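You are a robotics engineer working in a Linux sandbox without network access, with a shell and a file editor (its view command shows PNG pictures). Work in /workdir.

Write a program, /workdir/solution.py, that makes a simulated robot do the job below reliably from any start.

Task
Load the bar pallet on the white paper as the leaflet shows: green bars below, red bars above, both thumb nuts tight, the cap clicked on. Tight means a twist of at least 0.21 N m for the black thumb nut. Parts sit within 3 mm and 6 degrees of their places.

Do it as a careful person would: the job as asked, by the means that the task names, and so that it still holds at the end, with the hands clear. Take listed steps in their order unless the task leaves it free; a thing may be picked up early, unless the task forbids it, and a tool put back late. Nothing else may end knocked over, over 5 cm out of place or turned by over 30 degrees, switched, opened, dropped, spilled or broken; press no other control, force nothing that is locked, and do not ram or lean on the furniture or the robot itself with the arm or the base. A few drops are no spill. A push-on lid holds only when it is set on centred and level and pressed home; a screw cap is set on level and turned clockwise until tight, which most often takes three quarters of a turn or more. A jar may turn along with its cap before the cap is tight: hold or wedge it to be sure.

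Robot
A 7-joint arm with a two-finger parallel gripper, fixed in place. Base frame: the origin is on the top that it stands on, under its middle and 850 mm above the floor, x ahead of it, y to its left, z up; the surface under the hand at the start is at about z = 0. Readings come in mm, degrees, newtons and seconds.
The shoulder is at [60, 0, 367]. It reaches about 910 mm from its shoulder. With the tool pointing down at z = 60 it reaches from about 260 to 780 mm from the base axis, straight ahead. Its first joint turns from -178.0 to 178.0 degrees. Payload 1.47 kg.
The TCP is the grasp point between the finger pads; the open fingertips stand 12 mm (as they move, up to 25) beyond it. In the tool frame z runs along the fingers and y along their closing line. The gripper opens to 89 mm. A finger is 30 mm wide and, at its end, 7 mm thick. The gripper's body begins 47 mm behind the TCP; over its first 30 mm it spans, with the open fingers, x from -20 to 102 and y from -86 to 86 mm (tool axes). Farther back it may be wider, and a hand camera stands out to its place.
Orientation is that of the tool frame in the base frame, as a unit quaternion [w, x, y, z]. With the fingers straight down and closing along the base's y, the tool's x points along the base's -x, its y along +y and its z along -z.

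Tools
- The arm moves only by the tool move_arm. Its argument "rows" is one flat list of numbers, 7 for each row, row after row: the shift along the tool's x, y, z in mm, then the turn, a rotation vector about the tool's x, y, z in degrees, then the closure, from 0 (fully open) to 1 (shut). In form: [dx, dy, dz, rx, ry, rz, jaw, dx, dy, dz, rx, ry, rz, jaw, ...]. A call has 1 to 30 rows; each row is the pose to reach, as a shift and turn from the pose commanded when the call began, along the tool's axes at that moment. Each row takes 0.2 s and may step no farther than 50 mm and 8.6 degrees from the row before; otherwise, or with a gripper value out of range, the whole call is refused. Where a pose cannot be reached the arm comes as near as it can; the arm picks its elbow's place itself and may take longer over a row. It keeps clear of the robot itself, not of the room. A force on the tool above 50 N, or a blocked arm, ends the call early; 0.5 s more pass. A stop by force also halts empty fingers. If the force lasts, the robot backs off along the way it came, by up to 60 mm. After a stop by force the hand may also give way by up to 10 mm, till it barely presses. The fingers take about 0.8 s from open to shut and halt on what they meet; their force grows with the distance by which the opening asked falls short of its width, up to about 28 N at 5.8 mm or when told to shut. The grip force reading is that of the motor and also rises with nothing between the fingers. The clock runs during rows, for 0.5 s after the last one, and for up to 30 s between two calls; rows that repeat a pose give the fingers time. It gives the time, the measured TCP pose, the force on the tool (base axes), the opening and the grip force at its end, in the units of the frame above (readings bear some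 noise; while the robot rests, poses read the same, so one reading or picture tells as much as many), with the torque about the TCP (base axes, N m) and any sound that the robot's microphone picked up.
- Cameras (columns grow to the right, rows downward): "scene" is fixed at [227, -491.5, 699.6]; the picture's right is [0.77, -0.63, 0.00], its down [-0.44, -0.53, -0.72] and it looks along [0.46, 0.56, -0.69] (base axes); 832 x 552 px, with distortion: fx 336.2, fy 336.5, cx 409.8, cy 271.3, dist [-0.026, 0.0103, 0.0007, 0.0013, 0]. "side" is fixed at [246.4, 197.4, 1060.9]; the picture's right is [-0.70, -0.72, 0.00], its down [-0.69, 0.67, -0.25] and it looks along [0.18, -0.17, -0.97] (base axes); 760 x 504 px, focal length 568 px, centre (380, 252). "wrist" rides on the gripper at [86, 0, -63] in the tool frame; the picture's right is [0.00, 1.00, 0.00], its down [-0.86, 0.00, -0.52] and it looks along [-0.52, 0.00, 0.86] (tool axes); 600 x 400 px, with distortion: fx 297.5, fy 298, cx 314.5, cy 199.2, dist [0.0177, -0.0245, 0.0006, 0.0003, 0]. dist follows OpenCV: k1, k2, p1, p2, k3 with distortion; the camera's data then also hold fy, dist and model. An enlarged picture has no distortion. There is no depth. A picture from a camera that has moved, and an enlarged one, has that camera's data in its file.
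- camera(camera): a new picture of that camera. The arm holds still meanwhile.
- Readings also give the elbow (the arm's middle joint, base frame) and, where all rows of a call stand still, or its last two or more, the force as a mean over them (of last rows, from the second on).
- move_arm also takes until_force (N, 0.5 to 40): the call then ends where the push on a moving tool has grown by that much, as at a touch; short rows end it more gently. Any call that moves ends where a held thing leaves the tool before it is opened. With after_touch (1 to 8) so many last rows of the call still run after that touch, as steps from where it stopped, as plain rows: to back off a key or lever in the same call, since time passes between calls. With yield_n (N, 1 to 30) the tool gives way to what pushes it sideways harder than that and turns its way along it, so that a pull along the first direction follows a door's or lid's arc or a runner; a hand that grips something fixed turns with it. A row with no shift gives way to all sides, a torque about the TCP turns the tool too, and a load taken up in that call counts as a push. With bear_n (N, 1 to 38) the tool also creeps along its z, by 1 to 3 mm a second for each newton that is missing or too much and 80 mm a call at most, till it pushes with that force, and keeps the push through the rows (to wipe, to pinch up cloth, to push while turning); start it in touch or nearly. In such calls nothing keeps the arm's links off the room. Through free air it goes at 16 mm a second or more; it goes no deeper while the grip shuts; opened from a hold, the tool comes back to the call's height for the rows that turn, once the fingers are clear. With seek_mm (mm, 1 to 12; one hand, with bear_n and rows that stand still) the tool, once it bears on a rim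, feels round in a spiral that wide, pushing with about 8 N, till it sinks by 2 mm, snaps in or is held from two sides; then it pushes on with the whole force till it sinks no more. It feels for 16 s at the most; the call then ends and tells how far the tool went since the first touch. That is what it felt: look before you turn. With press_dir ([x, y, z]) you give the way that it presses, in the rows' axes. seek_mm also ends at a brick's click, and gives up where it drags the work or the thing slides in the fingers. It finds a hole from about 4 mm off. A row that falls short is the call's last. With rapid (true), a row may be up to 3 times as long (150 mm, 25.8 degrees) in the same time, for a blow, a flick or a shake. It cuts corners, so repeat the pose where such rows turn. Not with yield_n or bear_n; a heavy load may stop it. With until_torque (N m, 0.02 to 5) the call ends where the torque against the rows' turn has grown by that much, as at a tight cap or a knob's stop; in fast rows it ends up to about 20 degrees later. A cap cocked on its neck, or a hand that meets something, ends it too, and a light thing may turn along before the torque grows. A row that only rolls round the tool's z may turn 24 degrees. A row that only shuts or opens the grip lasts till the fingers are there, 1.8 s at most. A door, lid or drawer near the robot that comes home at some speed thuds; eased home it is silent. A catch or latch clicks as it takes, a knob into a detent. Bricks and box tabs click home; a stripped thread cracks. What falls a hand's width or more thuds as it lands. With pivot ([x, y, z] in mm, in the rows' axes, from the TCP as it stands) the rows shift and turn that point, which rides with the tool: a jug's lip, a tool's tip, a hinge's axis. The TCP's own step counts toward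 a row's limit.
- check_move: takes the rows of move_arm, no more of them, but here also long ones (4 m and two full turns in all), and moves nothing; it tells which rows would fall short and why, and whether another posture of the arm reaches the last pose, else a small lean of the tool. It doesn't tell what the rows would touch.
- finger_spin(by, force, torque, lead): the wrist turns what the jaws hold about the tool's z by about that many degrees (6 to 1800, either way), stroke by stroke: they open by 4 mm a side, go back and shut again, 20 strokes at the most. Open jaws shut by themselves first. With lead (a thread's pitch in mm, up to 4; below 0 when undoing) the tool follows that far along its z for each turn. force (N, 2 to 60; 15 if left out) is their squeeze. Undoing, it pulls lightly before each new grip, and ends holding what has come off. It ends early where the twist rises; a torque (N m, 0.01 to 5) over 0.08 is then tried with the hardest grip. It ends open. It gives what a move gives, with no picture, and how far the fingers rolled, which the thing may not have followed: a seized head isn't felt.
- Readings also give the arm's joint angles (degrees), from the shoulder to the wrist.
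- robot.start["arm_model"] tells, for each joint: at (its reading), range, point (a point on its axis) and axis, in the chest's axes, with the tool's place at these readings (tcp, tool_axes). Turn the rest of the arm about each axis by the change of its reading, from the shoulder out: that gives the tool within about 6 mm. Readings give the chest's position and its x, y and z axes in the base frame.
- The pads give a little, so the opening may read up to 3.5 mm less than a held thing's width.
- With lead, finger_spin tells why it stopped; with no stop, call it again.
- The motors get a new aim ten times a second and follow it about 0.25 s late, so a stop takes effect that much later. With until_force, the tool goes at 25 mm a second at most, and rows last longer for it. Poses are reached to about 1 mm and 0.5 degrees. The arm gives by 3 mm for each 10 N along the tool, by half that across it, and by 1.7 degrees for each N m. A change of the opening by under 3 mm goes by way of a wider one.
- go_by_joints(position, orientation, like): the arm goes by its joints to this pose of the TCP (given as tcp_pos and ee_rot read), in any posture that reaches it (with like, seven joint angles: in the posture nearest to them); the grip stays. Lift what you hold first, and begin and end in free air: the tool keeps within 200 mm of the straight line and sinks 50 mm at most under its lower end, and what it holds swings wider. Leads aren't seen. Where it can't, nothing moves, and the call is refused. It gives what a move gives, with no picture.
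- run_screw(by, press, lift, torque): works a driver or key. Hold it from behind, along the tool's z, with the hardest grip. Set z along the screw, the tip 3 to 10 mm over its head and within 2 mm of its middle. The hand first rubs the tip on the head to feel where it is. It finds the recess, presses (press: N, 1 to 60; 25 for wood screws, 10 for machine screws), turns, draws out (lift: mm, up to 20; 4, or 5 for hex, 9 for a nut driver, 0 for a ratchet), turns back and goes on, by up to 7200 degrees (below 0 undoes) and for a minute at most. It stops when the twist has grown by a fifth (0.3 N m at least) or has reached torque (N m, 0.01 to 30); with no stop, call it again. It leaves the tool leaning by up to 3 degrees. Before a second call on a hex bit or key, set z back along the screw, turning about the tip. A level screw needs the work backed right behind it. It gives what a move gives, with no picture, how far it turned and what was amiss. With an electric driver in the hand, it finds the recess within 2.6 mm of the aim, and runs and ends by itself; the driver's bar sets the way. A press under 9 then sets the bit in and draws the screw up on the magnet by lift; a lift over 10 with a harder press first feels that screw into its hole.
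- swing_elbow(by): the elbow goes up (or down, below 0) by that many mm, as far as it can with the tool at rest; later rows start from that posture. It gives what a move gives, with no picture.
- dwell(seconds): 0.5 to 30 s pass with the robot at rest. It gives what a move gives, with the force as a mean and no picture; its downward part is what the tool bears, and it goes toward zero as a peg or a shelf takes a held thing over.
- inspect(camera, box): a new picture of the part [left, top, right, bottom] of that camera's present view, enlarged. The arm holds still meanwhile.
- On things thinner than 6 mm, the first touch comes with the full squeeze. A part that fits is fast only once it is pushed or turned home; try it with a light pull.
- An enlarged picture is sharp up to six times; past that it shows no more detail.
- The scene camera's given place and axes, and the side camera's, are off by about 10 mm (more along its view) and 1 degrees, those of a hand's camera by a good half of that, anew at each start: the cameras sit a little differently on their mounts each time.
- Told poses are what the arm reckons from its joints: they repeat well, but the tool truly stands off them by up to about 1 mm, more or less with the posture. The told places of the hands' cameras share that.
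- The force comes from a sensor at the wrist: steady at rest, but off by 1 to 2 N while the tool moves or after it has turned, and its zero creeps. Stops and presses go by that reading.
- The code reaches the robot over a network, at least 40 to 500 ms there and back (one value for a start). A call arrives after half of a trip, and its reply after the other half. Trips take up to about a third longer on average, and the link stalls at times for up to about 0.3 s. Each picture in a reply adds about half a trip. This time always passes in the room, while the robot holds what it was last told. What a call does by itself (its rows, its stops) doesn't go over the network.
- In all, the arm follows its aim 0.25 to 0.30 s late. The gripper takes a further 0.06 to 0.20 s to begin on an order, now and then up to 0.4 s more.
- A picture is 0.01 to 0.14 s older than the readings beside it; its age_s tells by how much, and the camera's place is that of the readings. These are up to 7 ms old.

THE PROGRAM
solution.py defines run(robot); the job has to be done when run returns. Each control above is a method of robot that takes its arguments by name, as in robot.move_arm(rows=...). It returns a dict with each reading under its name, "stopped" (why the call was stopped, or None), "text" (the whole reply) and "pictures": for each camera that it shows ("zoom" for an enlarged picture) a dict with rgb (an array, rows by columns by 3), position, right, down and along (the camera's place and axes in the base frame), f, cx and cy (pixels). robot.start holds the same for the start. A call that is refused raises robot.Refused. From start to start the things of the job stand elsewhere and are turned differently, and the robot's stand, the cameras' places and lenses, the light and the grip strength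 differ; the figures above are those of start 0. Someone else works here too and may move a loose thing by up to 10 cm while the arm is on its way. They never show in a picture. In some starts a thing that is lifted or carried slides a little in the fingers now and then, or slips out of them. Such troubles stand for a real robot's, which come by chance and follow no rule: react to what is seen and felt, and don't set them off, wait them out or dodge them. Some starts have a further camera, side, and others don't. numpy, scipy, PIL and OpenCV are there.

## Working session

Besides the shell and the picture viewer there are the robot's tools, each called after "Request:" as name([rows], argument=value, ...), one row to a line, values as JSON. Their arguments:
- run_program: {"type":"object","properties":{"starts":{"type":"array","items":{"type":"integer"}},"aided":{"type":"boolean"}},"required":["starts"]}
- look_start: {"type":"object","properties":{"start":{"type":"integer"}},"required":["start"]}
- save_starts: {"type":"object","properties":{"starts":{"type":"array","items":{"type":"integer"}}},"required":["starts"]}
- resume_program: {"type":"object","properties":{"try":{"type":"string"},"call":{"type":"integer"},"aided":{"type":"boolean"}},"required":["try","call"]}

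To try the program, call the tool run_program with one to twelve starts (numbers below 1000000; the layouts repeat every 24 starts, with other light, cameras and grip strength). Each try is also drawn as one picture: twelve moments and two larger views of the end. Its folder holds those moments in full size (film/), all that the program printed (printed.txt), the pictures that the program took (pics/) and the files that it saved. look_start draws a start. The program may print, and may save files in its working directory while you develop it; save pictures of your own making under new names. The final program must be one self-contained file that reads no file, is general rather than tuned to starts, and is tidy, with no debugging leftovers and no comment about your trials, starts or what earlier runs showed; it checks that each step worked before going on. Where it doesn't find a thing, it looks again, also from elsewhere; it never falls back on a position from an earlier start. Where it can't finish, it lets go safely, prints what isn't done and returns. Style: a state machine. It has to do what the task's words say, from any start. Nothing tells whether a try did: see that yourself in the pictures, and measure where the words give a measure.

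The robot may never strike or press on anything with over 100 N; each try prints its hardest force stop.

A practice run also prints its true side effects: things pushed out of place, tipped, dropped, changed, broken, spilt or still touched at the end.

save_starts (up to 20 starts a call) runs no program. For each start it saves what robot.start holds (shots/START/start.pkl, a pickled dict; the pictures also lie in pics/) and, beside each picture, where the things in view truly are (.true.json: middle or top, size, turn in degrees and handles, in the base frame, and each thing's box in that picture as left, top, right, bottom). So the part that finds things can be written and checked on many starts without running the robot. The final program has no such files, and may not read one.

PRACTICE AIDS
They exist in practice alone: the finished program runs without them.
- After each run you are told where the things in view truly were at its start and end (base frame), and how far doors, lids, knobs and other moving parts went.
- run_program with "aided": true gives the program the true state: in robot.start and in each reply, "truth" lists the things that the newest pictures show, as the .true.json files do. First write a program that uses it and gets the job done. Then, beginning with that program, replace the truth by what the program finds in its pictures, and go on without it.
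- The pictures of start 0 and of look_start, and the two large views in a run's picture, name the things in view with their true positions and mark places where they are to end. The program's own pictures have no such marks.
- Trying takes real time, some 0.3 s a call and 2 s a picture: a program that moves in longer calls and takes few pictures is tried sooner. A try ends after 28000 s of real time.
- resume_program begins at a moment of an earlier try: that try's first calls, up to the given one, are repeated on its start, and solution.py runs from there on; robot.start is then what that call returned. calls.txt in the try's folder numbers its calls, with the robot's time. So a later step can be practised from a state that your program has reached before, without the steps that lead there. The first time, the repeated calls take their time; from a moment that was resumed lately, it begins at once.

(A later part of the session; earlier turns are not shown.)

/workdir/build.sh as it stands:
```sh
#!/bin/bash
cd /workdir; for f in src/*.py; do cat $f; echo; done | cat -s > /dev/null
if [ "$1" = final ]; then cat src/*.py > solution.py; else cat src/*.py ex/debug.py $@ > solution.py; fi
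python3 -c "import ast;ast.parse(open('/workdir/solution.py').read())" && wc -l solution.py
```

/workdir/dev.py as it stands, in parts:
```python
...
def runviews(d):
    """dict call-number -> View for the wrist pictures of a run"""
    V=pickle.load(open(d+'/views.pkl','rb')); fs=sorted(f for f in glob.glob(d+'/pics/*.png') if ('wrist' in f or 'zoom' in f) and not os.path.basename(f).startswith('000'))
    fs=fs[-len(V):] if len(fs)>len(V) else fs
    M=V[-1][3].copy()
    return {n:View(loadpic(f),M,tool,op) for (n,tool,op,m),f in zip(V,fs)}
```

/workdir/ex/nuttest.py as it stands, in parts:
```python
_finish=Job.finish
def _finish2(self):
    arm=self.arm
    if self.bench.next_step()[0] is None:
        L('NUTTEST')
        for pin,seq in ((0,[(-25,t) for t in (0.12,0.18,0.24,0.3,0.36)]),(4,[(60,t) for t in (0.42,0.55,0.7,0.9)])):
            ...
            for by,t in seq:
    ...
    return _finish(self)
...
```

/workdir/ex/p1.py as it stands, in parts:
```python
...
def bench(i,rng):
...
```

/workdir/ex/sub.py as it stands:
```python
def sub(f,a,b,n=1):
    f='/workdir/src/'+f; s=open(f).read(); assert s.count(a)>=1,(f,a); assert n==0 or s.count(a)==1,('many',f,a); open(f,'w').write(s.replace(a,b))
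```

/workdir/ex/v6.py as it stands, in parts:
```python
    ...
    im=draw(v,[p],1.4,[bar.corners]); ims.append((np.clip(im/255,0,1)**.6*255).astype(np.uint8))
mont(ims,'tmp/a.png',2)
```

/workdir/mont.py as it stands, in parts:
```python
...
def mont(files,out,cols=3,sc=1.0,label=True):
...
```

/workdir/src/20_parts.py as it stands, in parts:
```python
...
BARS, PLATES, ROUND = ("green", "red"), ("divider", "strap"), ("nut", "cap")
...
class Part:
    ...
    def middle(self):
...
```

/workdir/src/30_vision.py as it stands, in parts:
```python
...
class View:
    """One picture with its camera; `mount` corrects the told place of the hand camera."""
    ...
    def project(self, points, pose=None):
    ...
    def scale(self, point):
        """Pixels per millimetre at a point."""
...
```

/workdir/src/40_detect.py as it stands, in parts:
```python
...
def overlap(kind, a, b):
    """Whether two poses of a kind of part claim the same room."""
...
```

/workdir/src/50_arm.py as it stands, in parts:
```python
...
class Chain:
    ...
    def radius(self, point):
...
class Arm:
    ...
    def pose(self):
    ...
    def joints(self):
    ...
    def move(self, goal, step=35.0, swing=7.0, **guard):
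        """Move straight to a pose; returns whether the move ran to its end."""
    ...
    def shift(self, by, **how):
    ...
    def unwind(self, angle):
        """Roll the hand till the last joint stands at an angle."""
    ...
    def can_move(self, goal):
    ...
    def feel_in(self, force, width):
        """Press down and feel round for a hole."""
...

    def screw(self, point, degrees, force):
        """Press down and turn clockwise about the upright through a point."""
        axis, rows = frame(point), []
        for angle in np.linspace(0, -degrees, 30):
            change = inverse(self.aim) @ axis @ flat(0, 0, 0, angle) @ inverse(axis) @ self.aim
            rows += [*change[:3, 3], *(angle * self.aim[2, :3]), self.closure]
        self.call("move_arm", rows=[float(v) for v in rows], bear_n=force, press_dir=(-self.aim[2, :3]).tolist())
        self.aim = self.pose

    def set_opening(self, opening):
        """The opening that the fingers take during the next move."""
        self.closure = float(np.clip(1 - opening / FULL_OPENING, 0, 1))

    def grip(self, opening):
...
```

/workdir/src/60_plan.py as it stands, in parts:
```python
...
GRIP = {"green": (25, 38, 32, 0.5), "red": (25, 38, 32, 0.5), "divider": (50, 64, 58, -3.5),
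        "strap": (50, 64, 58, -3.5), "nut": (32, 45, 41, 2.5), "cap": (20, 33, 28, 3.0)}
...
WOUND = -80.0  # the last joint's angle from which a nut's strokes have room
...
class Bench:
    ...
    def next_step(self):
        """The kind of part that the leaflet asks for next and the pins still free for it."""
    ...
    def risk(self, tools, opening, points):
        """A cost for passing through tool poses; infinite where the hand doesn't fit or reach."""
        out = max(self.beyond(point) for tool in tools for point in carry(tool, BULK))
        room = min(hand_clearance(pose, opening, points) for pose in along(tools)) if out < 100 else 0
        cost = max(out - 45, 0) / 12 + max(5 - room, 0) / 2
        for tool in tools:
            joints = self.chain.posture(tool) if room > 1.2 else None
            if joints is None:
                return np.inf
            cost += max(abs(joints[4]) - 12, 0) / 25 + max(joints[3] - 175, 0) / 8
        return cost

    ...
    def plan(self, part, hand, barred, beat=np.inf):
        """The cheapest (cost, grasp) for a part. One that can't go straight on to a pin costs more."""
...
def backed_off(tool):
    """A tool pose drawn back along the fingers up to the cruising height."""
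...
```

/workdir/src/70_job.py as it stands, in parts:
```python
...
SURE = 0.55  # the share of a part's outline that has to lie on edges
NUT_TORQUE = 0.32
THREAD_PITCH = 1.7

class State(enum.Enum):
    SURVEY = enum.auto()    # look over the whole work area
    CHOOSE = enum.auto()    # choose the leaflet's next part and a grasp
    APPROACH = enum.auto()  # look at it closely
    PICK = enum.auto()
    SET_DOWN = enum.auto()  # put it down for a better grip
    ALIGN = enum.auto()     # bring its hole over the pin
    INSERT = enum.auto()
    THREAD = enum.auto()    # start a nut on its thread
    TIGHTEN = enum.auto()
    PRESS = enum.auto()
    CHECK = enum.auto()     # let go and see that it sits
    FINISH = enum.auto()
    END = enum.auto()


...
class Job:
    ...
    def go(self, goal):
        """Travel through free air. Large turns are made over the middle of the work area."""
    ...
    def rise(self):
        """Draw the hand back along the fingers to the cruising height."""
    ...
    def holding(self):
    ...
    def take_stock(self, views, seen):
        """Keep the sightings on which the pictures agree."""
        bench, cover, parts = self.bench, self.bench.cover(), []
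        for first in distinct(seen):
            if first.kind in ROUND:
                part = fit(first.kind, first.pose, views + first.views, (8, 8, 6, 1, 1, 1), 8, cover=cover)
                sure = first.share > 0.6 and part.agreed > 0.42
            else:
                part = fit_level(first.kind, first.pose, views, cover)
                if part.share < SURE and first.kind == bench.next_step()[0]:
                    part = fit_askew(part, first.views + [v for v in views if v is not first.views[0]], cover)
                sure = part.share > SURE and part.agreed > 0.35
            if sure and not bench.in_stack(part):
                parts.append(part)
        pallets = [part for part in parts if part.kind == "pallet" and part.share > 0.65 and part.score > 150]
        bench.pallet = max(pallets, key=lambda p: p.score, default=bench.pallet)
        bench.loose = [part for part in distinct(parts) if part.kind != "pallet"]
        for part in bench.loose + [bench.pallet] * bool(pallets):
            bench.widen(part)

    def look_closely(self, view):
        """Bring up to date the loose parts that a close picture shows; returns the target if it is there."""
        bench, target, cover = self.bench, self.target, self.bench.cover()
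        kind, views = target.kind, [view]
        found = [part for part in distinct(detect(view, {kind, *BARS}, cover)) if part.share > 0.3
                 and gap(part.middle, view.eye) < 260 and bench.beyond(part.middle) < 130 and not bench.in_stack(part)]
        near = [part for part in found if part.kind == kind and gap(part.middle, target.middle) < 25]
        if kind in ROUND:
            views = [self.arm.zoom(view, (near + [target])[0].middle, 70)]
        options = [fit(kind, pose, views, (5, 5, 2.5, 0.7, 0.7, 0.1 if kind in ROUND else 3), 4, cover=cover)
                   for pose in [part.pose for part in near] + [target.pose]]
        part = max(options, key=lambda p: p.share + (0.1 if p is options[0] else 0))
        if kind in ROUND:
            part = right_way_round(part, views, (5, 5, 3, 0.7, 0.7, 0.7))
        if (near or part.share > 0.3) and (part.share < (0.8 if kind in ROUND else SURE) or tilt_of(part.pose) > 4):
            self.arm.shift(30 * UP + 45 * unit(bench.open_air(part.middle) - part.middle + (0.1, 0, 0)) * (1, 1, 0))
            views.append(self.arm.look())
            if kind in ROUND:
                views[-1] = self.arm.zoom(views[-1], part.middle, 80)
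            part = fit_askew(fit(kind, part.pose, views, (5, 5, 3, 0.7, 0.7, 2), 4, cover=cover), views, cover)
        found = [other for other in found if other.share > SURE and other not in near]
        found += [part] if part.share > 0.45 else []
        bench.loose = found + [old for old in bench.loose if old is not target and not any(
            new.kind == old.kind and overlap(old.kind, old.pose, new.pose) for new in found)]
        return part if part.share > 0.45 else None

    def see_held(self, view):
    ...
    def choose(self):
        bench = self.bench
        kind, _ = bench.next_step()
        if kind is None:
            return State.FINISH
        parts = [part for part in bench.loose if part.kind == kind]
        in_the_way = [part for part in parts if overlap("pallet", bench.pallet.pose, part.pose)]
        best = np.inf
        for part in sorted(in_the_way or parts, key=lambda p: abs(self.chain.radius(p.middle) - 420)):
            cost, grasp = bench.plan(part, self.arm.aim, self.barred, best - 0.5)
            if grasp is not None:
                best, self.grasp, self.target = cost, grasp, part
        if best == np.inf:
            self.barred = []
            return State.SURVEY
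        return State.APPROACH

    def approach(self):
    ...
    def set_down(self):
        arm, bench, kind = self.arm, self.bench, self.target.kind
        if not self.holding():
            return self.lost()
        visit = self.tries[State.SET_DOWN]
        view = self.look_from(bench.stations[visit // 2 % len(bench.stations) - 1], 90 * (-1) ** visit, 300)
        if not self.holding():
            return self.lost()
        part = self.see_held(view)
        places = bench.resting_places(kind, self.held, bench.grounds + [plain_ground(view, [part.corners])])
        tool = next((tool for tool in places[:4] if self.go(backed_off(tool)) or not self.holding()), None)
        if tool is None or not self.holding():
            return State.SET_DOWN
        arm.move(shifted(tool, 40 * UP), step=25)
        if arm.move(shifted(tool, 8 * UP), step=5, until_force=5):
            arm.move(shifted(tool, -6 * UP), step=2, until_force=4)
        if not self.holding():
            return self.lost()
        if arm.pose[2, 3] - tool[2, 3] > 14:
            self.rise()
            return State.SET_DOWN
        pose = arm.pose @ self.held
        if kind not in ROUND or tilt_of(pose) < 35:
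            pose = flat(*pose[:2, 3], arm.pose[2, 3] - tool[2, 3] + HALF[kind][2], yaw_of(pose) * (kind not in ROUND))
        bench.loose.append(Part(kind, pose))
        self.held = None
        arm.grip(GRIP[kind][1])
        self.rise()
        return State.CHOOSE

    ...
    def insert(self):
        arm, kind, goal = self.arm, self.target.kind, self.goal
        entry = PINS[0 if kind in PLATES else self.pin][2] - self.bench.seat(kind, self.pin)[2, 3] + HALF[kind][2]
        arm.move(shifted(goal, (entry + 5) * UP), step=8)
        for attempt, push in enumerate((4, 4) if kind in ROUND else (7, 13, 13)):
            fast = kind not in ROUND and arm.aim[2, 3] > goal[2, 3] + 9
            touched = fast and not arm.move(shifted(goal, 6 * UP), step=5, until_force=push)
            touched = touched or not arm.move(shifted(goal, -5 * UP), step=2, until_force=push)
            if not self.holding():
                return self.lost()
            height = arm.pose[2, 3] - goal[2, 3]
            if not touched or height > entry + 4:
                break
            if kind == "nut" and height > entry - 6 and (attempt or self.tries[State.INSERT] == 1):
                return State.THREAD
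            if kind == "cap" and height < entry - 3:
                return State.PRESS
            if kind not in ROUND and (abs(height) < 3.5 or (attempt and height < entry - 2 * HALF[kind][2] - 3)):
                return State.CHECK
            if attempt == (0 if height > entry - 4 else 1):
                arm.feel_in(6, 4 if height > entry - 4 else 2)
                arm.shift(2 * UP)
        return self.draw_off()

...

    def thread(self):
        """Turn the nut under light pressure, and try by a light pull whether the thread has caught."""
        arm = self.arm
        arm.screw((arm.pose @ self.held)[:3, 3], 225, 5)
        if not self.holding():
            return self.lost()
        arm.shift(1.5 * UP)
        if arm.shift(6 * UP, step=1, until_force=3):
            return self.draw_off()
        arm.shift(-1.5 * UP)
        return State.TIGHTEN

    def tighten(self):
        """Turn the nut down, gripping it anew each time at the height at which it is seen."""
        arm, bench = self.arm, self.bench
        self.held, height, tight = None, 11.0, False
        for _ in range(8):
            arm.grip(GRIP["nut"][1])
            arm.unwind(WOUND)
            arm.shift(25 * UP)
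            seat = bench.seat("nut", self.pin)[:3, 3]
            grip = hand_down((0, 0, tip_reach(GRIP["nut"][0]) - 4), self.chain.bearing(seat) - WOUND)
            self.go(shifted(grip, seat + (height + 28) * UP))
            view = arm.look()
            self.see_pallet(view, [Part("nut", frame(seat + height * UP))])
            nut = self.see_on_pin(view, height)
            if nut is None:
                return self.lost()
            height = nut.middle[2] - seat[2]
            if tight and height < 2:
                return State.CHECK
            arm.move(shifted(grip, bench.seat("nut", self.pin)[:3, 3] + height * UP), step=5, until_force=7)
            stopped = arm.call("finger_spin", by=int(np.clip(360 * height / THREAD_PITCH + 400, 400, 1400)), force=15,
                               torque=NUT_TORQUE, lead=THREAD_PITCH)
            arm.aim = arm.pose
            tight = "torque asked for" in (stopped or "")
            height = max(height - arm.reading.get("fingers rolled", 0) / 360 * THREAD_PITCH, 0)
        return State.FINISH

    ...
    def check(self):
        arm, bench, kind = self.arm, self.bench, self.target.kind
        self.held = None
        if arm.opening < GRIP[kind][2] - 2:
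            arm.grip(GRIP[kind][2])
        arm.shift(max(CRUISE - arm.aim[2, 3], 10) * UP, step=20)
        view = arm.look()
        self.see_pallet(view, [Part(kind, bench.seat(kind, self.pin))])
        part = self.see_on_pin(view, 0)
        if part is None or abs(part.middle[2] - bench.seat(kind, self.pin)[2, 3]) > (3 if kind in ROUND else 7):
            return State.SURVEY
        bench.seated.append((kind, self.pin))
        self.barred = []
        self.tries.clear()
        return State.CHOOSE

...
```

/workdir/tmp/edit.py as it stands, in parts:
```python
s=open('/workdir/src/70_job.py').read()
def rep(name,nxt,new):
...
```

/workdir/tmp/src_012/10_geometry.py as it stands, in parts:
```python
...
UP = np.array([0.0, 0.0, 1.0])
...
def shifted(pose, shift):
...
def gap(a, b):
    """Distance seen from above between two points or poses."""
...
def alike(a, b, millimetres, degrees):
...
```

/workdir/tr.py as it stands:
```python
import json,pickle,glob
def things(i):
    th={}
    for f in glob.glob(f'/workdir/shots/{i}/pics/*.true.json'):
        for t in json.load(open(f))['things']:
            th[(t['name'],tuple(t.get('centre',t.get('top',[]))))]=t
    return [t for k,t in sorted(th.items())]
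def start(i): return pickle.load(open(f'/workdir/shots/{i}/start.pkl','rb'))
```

```bash
cd /workdir; for i in 6 8 12 16 21 1 14; do python3 - $i <<'E'
import sys; sys.path.insert(0,'/workdir')
from tr import things
i=int(sys.argv[1])
print('==',i)
for t in things(i):
    if t['name'] in('bar pallet','yellow divider','white strap') or 'paper' in t['name'] or 'computer' in t['name']: print('  ',{k:v for k,v in t.items() if k not in('box','handles')})
print('   others',[(t['name'][0:3],[int(x) for x in t['centre'][:2]]) for t in things(i) if 'bar' in t['name'] and 'pallet' not in t['name'] or 'nut' in t['name'] or 'cap' in t['name']])
E
done; ls shots/6/pics runs/003_start1 tmp | head -60
```

```text
== 6
   {'name': 'bar pallet', 'centre': [335.0, 104.0, 49.0], 'size': [226.0, 130.0, 92.0], 'yaw': -48.0, 'tilt': 123, 'foot_top_z': [-37.0, 135.0]}
   {'name': 'white strap', 'centre': [472.0, 259.0, 20.0], 'size': [220.0, 50.0, 8.0], 'yaw': -47.0, 'tilt': 0, 'foot_top_z': [16.0, 24.0]}
   {'name': 'yellow divider', 'centre': [301.0, 441.0, 22.0], 'size': [220.0, 50.0, 11.0], 'yaw': -47.0, 'tilt': 0, 'foot_top_z': [16.0, 27.0]}
   others [('bla', [275, 253]), ('bla', [334, 181]), ('blu', [174, 370]), ('gre', [325, -23]), ('gre', [392, -89]), ('gre', [427, -124]), ('gre', [431, -306]), ('gre', [588, -166]), ('red', [450, 39]), ('red', [485, 4]), ('red', [556, -66]), ('red', [597, 96]), ('red', [716, -8])]
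== 8
   {'name': 'bar pallet', 'centre': [322.0, 115.0, 53.0], 'size': [226.0, 130.0, 92.0], 'yaw': -55.0, 'tilt': 123, 'foot_top_z': [-43.0, 150.0]}
   {'name': 'white strap', 'centre': [498.0, 306.0, 12.0], 'size': [220.0, 50.0, 8.0], 'yaw': -45.0, 'tilt': 20, 'foot_top_z': [0.0, 24.0]}
   {'name': 'yellow divider', 'centre': [282.0, 444.0, 22.0], 'size': [220.0, 50.0, 11.0], 'yaw': -45.0, 'tilt': 0, 'foot_top_z': [16.0, 27.0]}
   others [('bla', [432, 185]), ('bla', [616, 109]), ('blu', [118, 312]), ('gre', [327, -23]), ('gre', [356, -54]), ('gre', [383, -283]), ('gre', [427, -124]), ('gre', [491, -136]), ('red', [411, 212]), ('red', [414, 75]), ('red', [485, 4]), ('red', [520, -31]), ('red', [613, -147])]
== 12
   {'name': 'white strap', 'centre': [458.0, 267.0, 20.0], 'size': [220.0, 50.0, 8.0], 'yaw': -45.0, 'tilt': 0, 'foot_top_z': [16.0, 24.0]}
   {'name': 'yellow divider', 'centre': [281.0, 444.0, 22.0], 'size': [220.0, 50.0, 11.0], 'yaw': -45.0, 'tilt': 0, 'foot_top_z': [16.0, 27.0]}
   others [('bla', [109, 310]), ('bla', [322, 251]), ('blu', [337, 214]), ('gre', [321, -18]), ('gre', [356, -54]), ('gre', [465, -156]), ('gre', [539, -197]), ('gre', [697, -23]), ('red', [416, 75]), ('red', [450, 40]), ('red', [485, 4]), ('red', [520, -31]), ('red', [615, 84])]
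== 16
   {'name': 'white strap', 'centre': [459.0, 268.0, 20.0], 'size': [220.0, 50.0, 8.0], 'yaw': -45.0, 'tilt': 0, 'foot_top_z': [16.0, 24.0]}
   {'name': 'yellow divider', 'centre': [282.0, 445.0, 22.0], 'size': [220.0, 50.0, 11.0], 'yaw': -45.0, 'tilt': 0, 'foot_top_z': [16.0, 27.0]}
   others [('bar', [413, -65]), ('bla', [207, 427]), ('bla', [549, 70]), ('blu', [346, 233]), ('gre', [296, -40]), ('gre', [366, -111]), ('gre', [401, -147]), ('gre', [436, -182]), ('gre', [547, -190]), ('red', [283, 249]), ('red', [391, 53]), ('red', [425, 17]), ('red', [460, -18]), ('red', [664, -63])]
== 21
   {'name': 'bar pallet', 'centre': [318.0, 89.0, 53.0], 'size': [226.0, 130.0, 92.0], 'yaw': -36.0, 'tilt': 123, 'foot_top_z': [-43.0, 149.0]}
   {'name': 'white strap', 'centre': [475.0, 272.0, 20.0], 'size': [220.0, 50.0, 8.0], 'yaw': -45.0, 'tilt': 0, 'foot_top_z': [16.0, 24.0]}
   {'name': 'yellow divider', 'centre': [297.0, 448.0, 22.0], 'size': [220.0, 50.0, 11.0], 'yaw': -45.0, 'tilt': 0, 'foot_top_z': [16.0, 27.0]}
   others [('bla', [225, 309]), ('bla', [354, 254]), ('blu', [353, 573]), ('gre', [321, -18]), ('gre', [343, -237]), ('gre', [356, -54]), ('gre', [392, -89]), ('gre', [427, -124]), ('red', [416, 75]), ('red', [485, 4]), ('red', [520, -31]), ('red', [586, -176]), ('red', [609, 116])]
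== 1
   {'name': 'white strap', 'centre': [525.0, 102.0, 20.0], 'size': [220.0, 50.0, 8.0], 'yaw': -91.0, 'tilt': 0, 'foot_top_z': [16.0, 24.0]}
   {'name': 'yellow divider', 'centre': [528.0, 352.0, 22.0], 'size': [220.0, 50.0, 11.0], 'yaw': -91.0, 'tilt': 0, 'foot_top_z': [16.0, 27.0]}
   others [('bar', [280, -90]), ('bla', [345, 364]), ('bla', [458, 259]), ('blu', [456, 39]), ('gre', [214, -190]), ('gre', [214, -140]), ('gre', [214, -90]), ('gre', [214, -40]), ('gre', [354, -189]), ('red', [219, -309]), ('red', [346, -40]), ('red', [370, 168]), ('red', [505, -263]), ('red', [561, -92])]
== 14
   {'name': 'bar pallet', 'centre': [332.0, 24.0, 46.0], 'size': [226.0, 130.0, 92.0], 'yaw': -135.0, 'tilt': 0, 'foot_top_z': [0.0, 92.0]}
   {'name': 'white strap', 'centre': [479.0, -246.0, 20.0], 'size': [220.0, 50.0, 8.0], 'yaw': -135.0, 'tilt': 0, 'foot_top_z': [16.0, 24.0]}
   {'name': 'yellow divider', 'centre': [656.0, -69.0, 22.0], 'size': [220.0, 50.0, 11.0], 'yaw': -135.0, 'tilt': 0, 'foot_top_z': [16.0, 27.0]}
   others [('bla', [394, -155]), ('bla', [477, -36]), ('blu', [485, 106]), ('gre', [52, -250]), ('gre', [88, -215]), ('gre', [123, -180]), ('gre', [158, -144]), ('gre', [194, -109]), ('red', [16, -354]), ('red', [173, -322]), ('red', [252, -238]), ('red', [280, -448]), ('red', [287, -202])]
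runs/003_start1:
pics

shots/6/pics:
000_scene.json
000_scene.png
000_scene.true.json
000_side.json
000_side.png
000_side.true.json
000_wrist.json
000_wrist.png
000_wrist.true.json

tmp:
a.png
b.png
edit.py
m_scene_0.png
m_scene_12.png
m_side_0.png
m_side_12.png
m_wrist_0.png
m_wrist_12.png
map0.png
map1.png
o1.txt
resume.py
src_012
```

```bash
cd /workdir && cat > ex/t1.py <<'E'
import sys; sys.path.insert(0,'/workdir')
from dev import *
ims=[]
for i in (6,8,12,21):
    S=start(i)
    for cam in ('scene','side'):
        if cam not in S['pictures']: continue
        v=View(S['pictures'][cam]); c=v.project(np.array([300,110,40.])); h=230*v.scale((300,110,40))
        M=np.array([[380/(2*h),0,190-c[0]*380/(2*h)],[0,380/(2*h),160-c[1]*380/(2*h)]])
        im=cv2.warpAffine(S['pictures'][cam]['rgb'][...,::-1].copy(),M,(380,320),flags=cv2.INTER_CUBIC); cv2.putText(im,f'{i} {cam}',(4,14),0,.5,(0,255,255),1); ims.append(im)
mont(ims,'tmp/a.png',4)
E
python3 ex/t1.py
```

```text
(no output)
```

View /workdir/tmp/a.png

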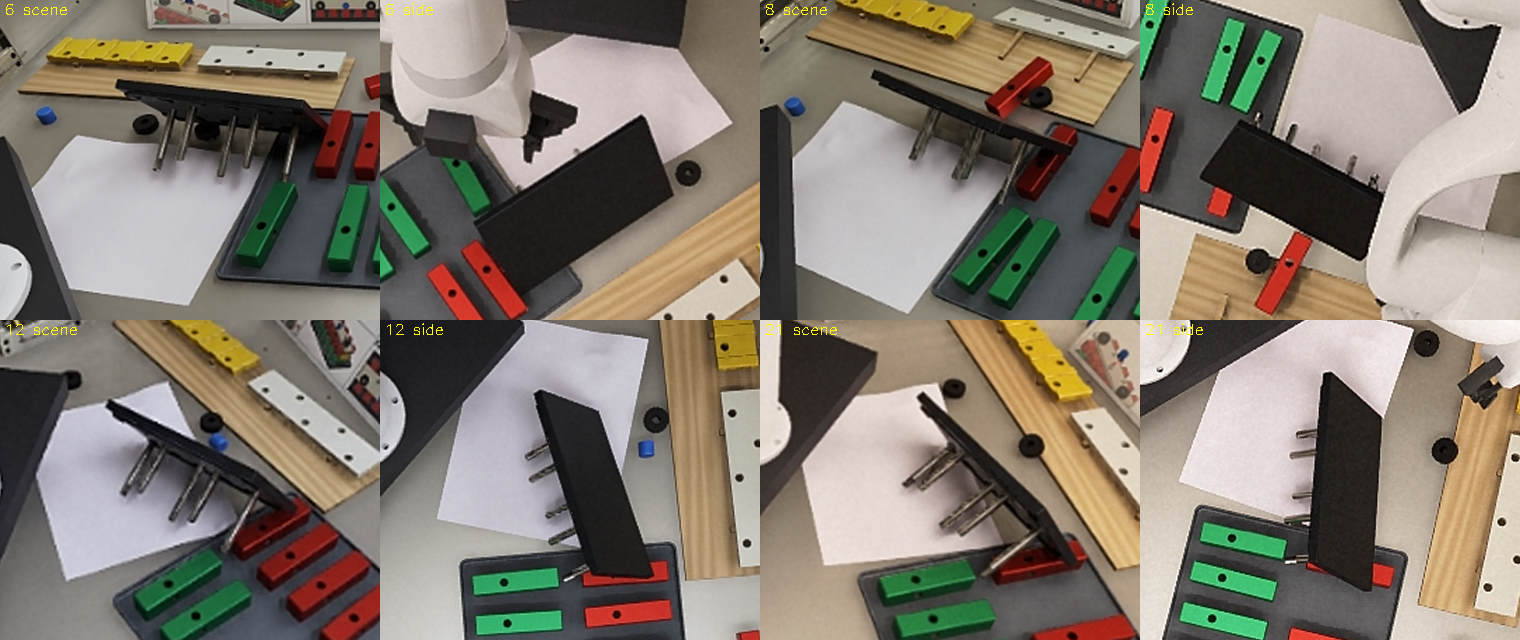

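```bash
cd /workdir && python3 - <<'E'
import sys,re; sys.path.insert(0,'ex')
from sub import sub
def cut(f,a,b):
    p='/workdir/src/'+f; s=open(p).read(); i=s.index(a); j=s.index(b,i); open(p,'w').write(s[:i]+s[j:])
cut('50_arm.py','    def screw(self','    def set_opening')
cut('70_job.py','    def thread(self)','    def tighten(self)')
sub('70_job.py',"    THREAD = enum.auto()    # start a nut on its thread\n","")
sub('70_job.py',"THREAD_PITCH = 1.7","THREAD_PITCH = 1.5")
sub('70_job.py','''            if kind == "nut" and height > entry - 6 and (attempt or self.tries[State.INSERT] == 1):
                return State.THREAD
            if kind == "cap" and height < entry - 3:
                return State.PRESS
''','''            if kind in ROUND and height < entry - 3:
                return State.TIGHTEN if kind == "nut" else State.PRESS
''')
sub('70_job.py','''            if attempt == (0 if height > entry - 4 else 1):
                arm.feel_in(6, 4 if height > entry - 4 else 2)
''','''            on_top = height > entry - 4
            if attempt == (0 if on_top else 1):
                arm.feel_in(6, 4 if on_top else 2)
''')
sub('70_job.py',"self.held, height, tight = None, 11.0, False","self.held, height, tight = None, 8.0, False")
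sub('70_job.py',"sure = first.share > 0.6 and part.agreed > 0.42","sure = first.share + part.agreed > (1.48 if self.tries[State.SURVEY] < 3 else 1.2)")
sub('70_job.py','''        found += [part] if part.share > 0.45 else []
''','''        there = part.share > (0.68 if kind in ROUND else 0.45)
        found += [part] * bool(there)
''')
sub('70_job.py',"        return part if part.share > 0.45 else None\n","        return part if there else None\n")
sub('70_job.py','''        found = [other for other in found if other.share > SURE and other not in near]
''','''        found = [other for other in found if other.share > (0.8 if other.kind in ROUND else SURE) and other not in near]
''')
sub('70_job.py','''        kind, _ = bench.next_step()
        if kind is None:
            return State.FINISH
        parts = [part for part in bench.loose if part.kind == kind]
        in_the_way = [part for part in parts if overlap("pallet", bench.pallet.pose, part.pose)]
        best = np.inf
        for part in sorted(in_the_way or parts, key=lambda p: abs(self.chain.radius(p.middle) - 420)):
            cost, grasp = bench.plan(part, self.arm.aim, self.barred, best - 0.5)
            if grasp is not None:
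                best, self.grasp, self.target = cost, grasp, part
        if best == np.inf:
            self.barred = []
            return State.SURVEY
        return State.APPROACH
''','''        kind, pins = bench.next_step()
        if kind is None:
            return State.FINISH
        parts = [part for part in bench.loose if part.kind == kind]
        for part, pin in itertools.product(parts, pins) if kind == "nut" else ():
            if gap(part.middle, bench.seat(kind, pin)) < 5 and part.middle[2] > bench.seat(kind, pin)[2, 3] - 5:
                self.target, self.pin = part, pin
                bench.loose.remove(part)
                return State.TIGHTEN
        in_the_way = [part for part in parts if overlap("pallet", bench.pallet.pose, part.pose)]
        for choice in (in_the_way, [part for part in parts if part not in in_the_way]):
            best = np.inf
            for part in sorted(choice, key=lambda p: abs(self.chain.radius(p.middle) - 420)):
                cost, grasp = bench.plan(part, self.arm.aim, self.barred, best - 0.5)
                if grasp is not None:
                    best, self.grasp, self.target = cost, grasp, part
            if best < np.inf:
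                return State.APPROACH
        self.barred = []
        return State.SURVEY
''')
sub('70_job.py','''            arm.grip(GRIP["nut"][1])
            arm.unwind(WOUND)
            arm.shift(25 * UP)
            seat = bench.seat("nut", self.pin)[:3, 3]
''','''            seat = bench.seat("nut", self.pin)[:3, 3]
            arm.grip(GRIP["nut"][1])
            if gap(arm.aim, seat) < 10:
                arm.unwind(WOUND)
            arm.shift(25 * UP)
''')
sub('70_job.py','''        if part is None or abs(part.middle[2] - bench.seat(kind, self.pin)[2, 3]) > (3 if kind in ROUND else 7):
            return State.SURVEY
''','''        if part is None or abs(part.middle[2] - bench.seat(kind, self.pin)[2, 3]) > (3 if kind in ROUND else 7):
            return State.TIGHTEN if part and kind == "nut" else State.SURVEY
''')
sub('70_job.py','''        tool = next((tool for tool in places[:4] if self.go(backed_off(tool)) or not self.holding()), None)
        if tool is None or not self.holding():
            return State.SET_DOWN
        arm.move(shifted(tool, 40 * UP), step=25)
''','''        places = [tool for tool in places if not any(alike(tool, other, 70, 30) for other in self.barred)]
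        tool = next((tool for tool in places[:4] if self.go(backed_off(tool)) or not self.holding()), None)
        if tool is None or not self.holding():
            return State.SET_DOWN
        if not (arm.can_move(tool) and arm.move(shifted(tool, 40 * UP), step=25)):
            self.barred.append(tool)
            self.rise()
            return State.SET_DOWN
''')
sub('70_job.py','''        if arm.pose[2, 3] - tool[2, 3] > 14:
''','''        if arm.pose[2, 3] - tool[2, 3] > 14:
            self.barred.append(tool)
''')
sub('60_plan.py',"            cost += max(abs(joints[4]) - 12, 0) / 25 + max(joints[3] - 175, 0) / 8\n",
"""            strain = (joints[3] - 172, abs(joints[4]) - 12, 6 - joints[5], abs(joints[6]) - 158)
            cost += np.maximum(strain, 0) @ (1 / 8, 1 / 25, 1 / 10, 1 / 10)
""")
E
cat ex/p1.py; python3 ex/r1.py | awk 'NR%3==1'; time python3 ex/p1.py 2 3 13 15
```

```text
import sys; sys.path.insert(0,'/workdir')
from dev import *
def bench(i,rng):
    ch=Chain(start(i)); b=Bench(ch); T=things(i)
    for t in T:
        for k,n in KN.items():
            if t['name']==n and k!='pallet':
                yaw=t['yaw']+(90+180*rng.integers(2) if k in BARS else 180*rng.integers(2))
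                b.loose.append(Part(k,flat(*t['centre'][:2],t['foot_top_z'][0]+HALF[k][2] if t['tilt']==0 else t['centre'][2],yaw)))
    d=[t for t in T if t['name']=='yellow divider'][0]
    c=truth(i,'pallet')[0]
    b.pallet=Part('pallet',flat(c[0],c[1],0,d['yaw']+180*rng.integers(2)))
    for p in b.loose+[b.pallet]: b.widen(p)
    return b
if __name__=='__main__':
  for i in map(int,sys.argv[1:]):
    b=bench(i,np.random.default_rng(i)); line=''; t0=time.time()
    while True:
        kind,pins=b.next_step()
        if kind is None: break
        opts=[(b.plan(p,np.eye(4),[]),p) for p in b.loose if p.kind==kind]
        (cost,g),p=min(opts,key=lambda o:o[0][0])
        if g is None: line+=' %s:FAIL(r%d)'%(kind[0],b.chain.radius(p.middle)); pin=pins[0]
        else:
            c,pin,tool=b.placing(kind,inverse(g),pins,b.obstacles()) if square(kind,g) else (99,None,None)
            line+=' %s%.0f'%(kind[0],cost)
            if cost>1.5: line+='(r%d x%d p%d ro%d%s)'%(b.chain.radius(p.middle),(g@[0,0,24.8,1])[0],round(np.degrees(np.arcsin(g[2,0]))),round(np.degrees(np.arcsin(g[2,1]))),' ST' if c>7 else '')
            if pin is None: pin=pins[0]
        b.loose.remove(p); b.seated.append((kind,pin))
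    print(i,round(time.time()-t0),line,flush=True)
nut 0 0 cost 4.0 lean 0 held [ 0.   0.  23.1] sq True putlean 0 resid 0 0.2s
nut 26 0 cost 15.8 lean 18 held [-3.1 -0.  23. ] sq False putlean 10 resid 0 0.2s
nut 44 0 cost 18.3 lean 17 held [ 1.3  0.  22.7] sq False putlean 30 resid 0 0.2s
nut 90 0 cost 25.7 lean 25 held [ 3.8  0.  21.4] sq False putlean 50 resid 20 0.1s
nut 180 0 cost 36.1 lean 40 held [-8.4  0.  21.6] sq False putlean 34 resid 106 0.6s
cap 0 0 cost 4.1 lean 0 held [ 0.  0. 24.] sq True putlean 0 resid 0 0.2s
cap 26 0 cost 15.9 lean 8 held [ 1.  -0.  23.8] sq False putlean 20 resid 0 0.2s
cap 44 0 cost 18.4 lean 17 held [ 1.5 -0.  23.6] sq False putlean 30 resid 0 0.2s
cap 90 0 cost 26.7 lean 25 held [ 7.2  0.  25.2] sq False putlean 50 resid 20 0.2s
cap 180 0 cost 34.9 lean 50 held [-7.7 -0.  22. ] sq False putlean 30 resid 100 0.6s
2 29  g0 g2(r222 x14 p0 ro0) g3(r154 x14 p-16 ro0) g3(r158 x24 p-8 ro0) g10(r165 x13 p-16 ro0 ST) d0 r0 r0 r1 r1 r1 s0 n0 n0 c0
3 31  g1 g3(r154 x14 p-16 ro0) g4(r159 x24 p-8 ro0) g4(r225 x14 p0 ro0) g10(r165 x13 p-16 ro0 ST) d1 r0 r1 r1 r1 r1 s0 n0 n1 c0
13 29  g1 g2(r268 x14 p0 ro0) g3(r189 x24 p-8 ro0) g5(r222 x14 p0 ro0) g13(r132 x13 p-16 ro0 ST) d3(r763 x-9 p-14 ro0) r0 r0 r1 r1 r2(r300 x13 p0 ro0) s0 n0 n0 c0
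15 20  g1 g1 g2(r263 x14 p0 ro0) g4(r159 x24 p-8 ro0) g4(r154 x14 p-16 ro0) d1 r0 r1 r1 r1 r2(r288 x14 p0 ro0) s0 n0 n1 c0
real	1m48.255s
user	1m43.414s
sys	0m2.885s
```

```bash
cd /workdir && ./build.sh ex/nuttest.py
```

```text
1716 solution.py
```

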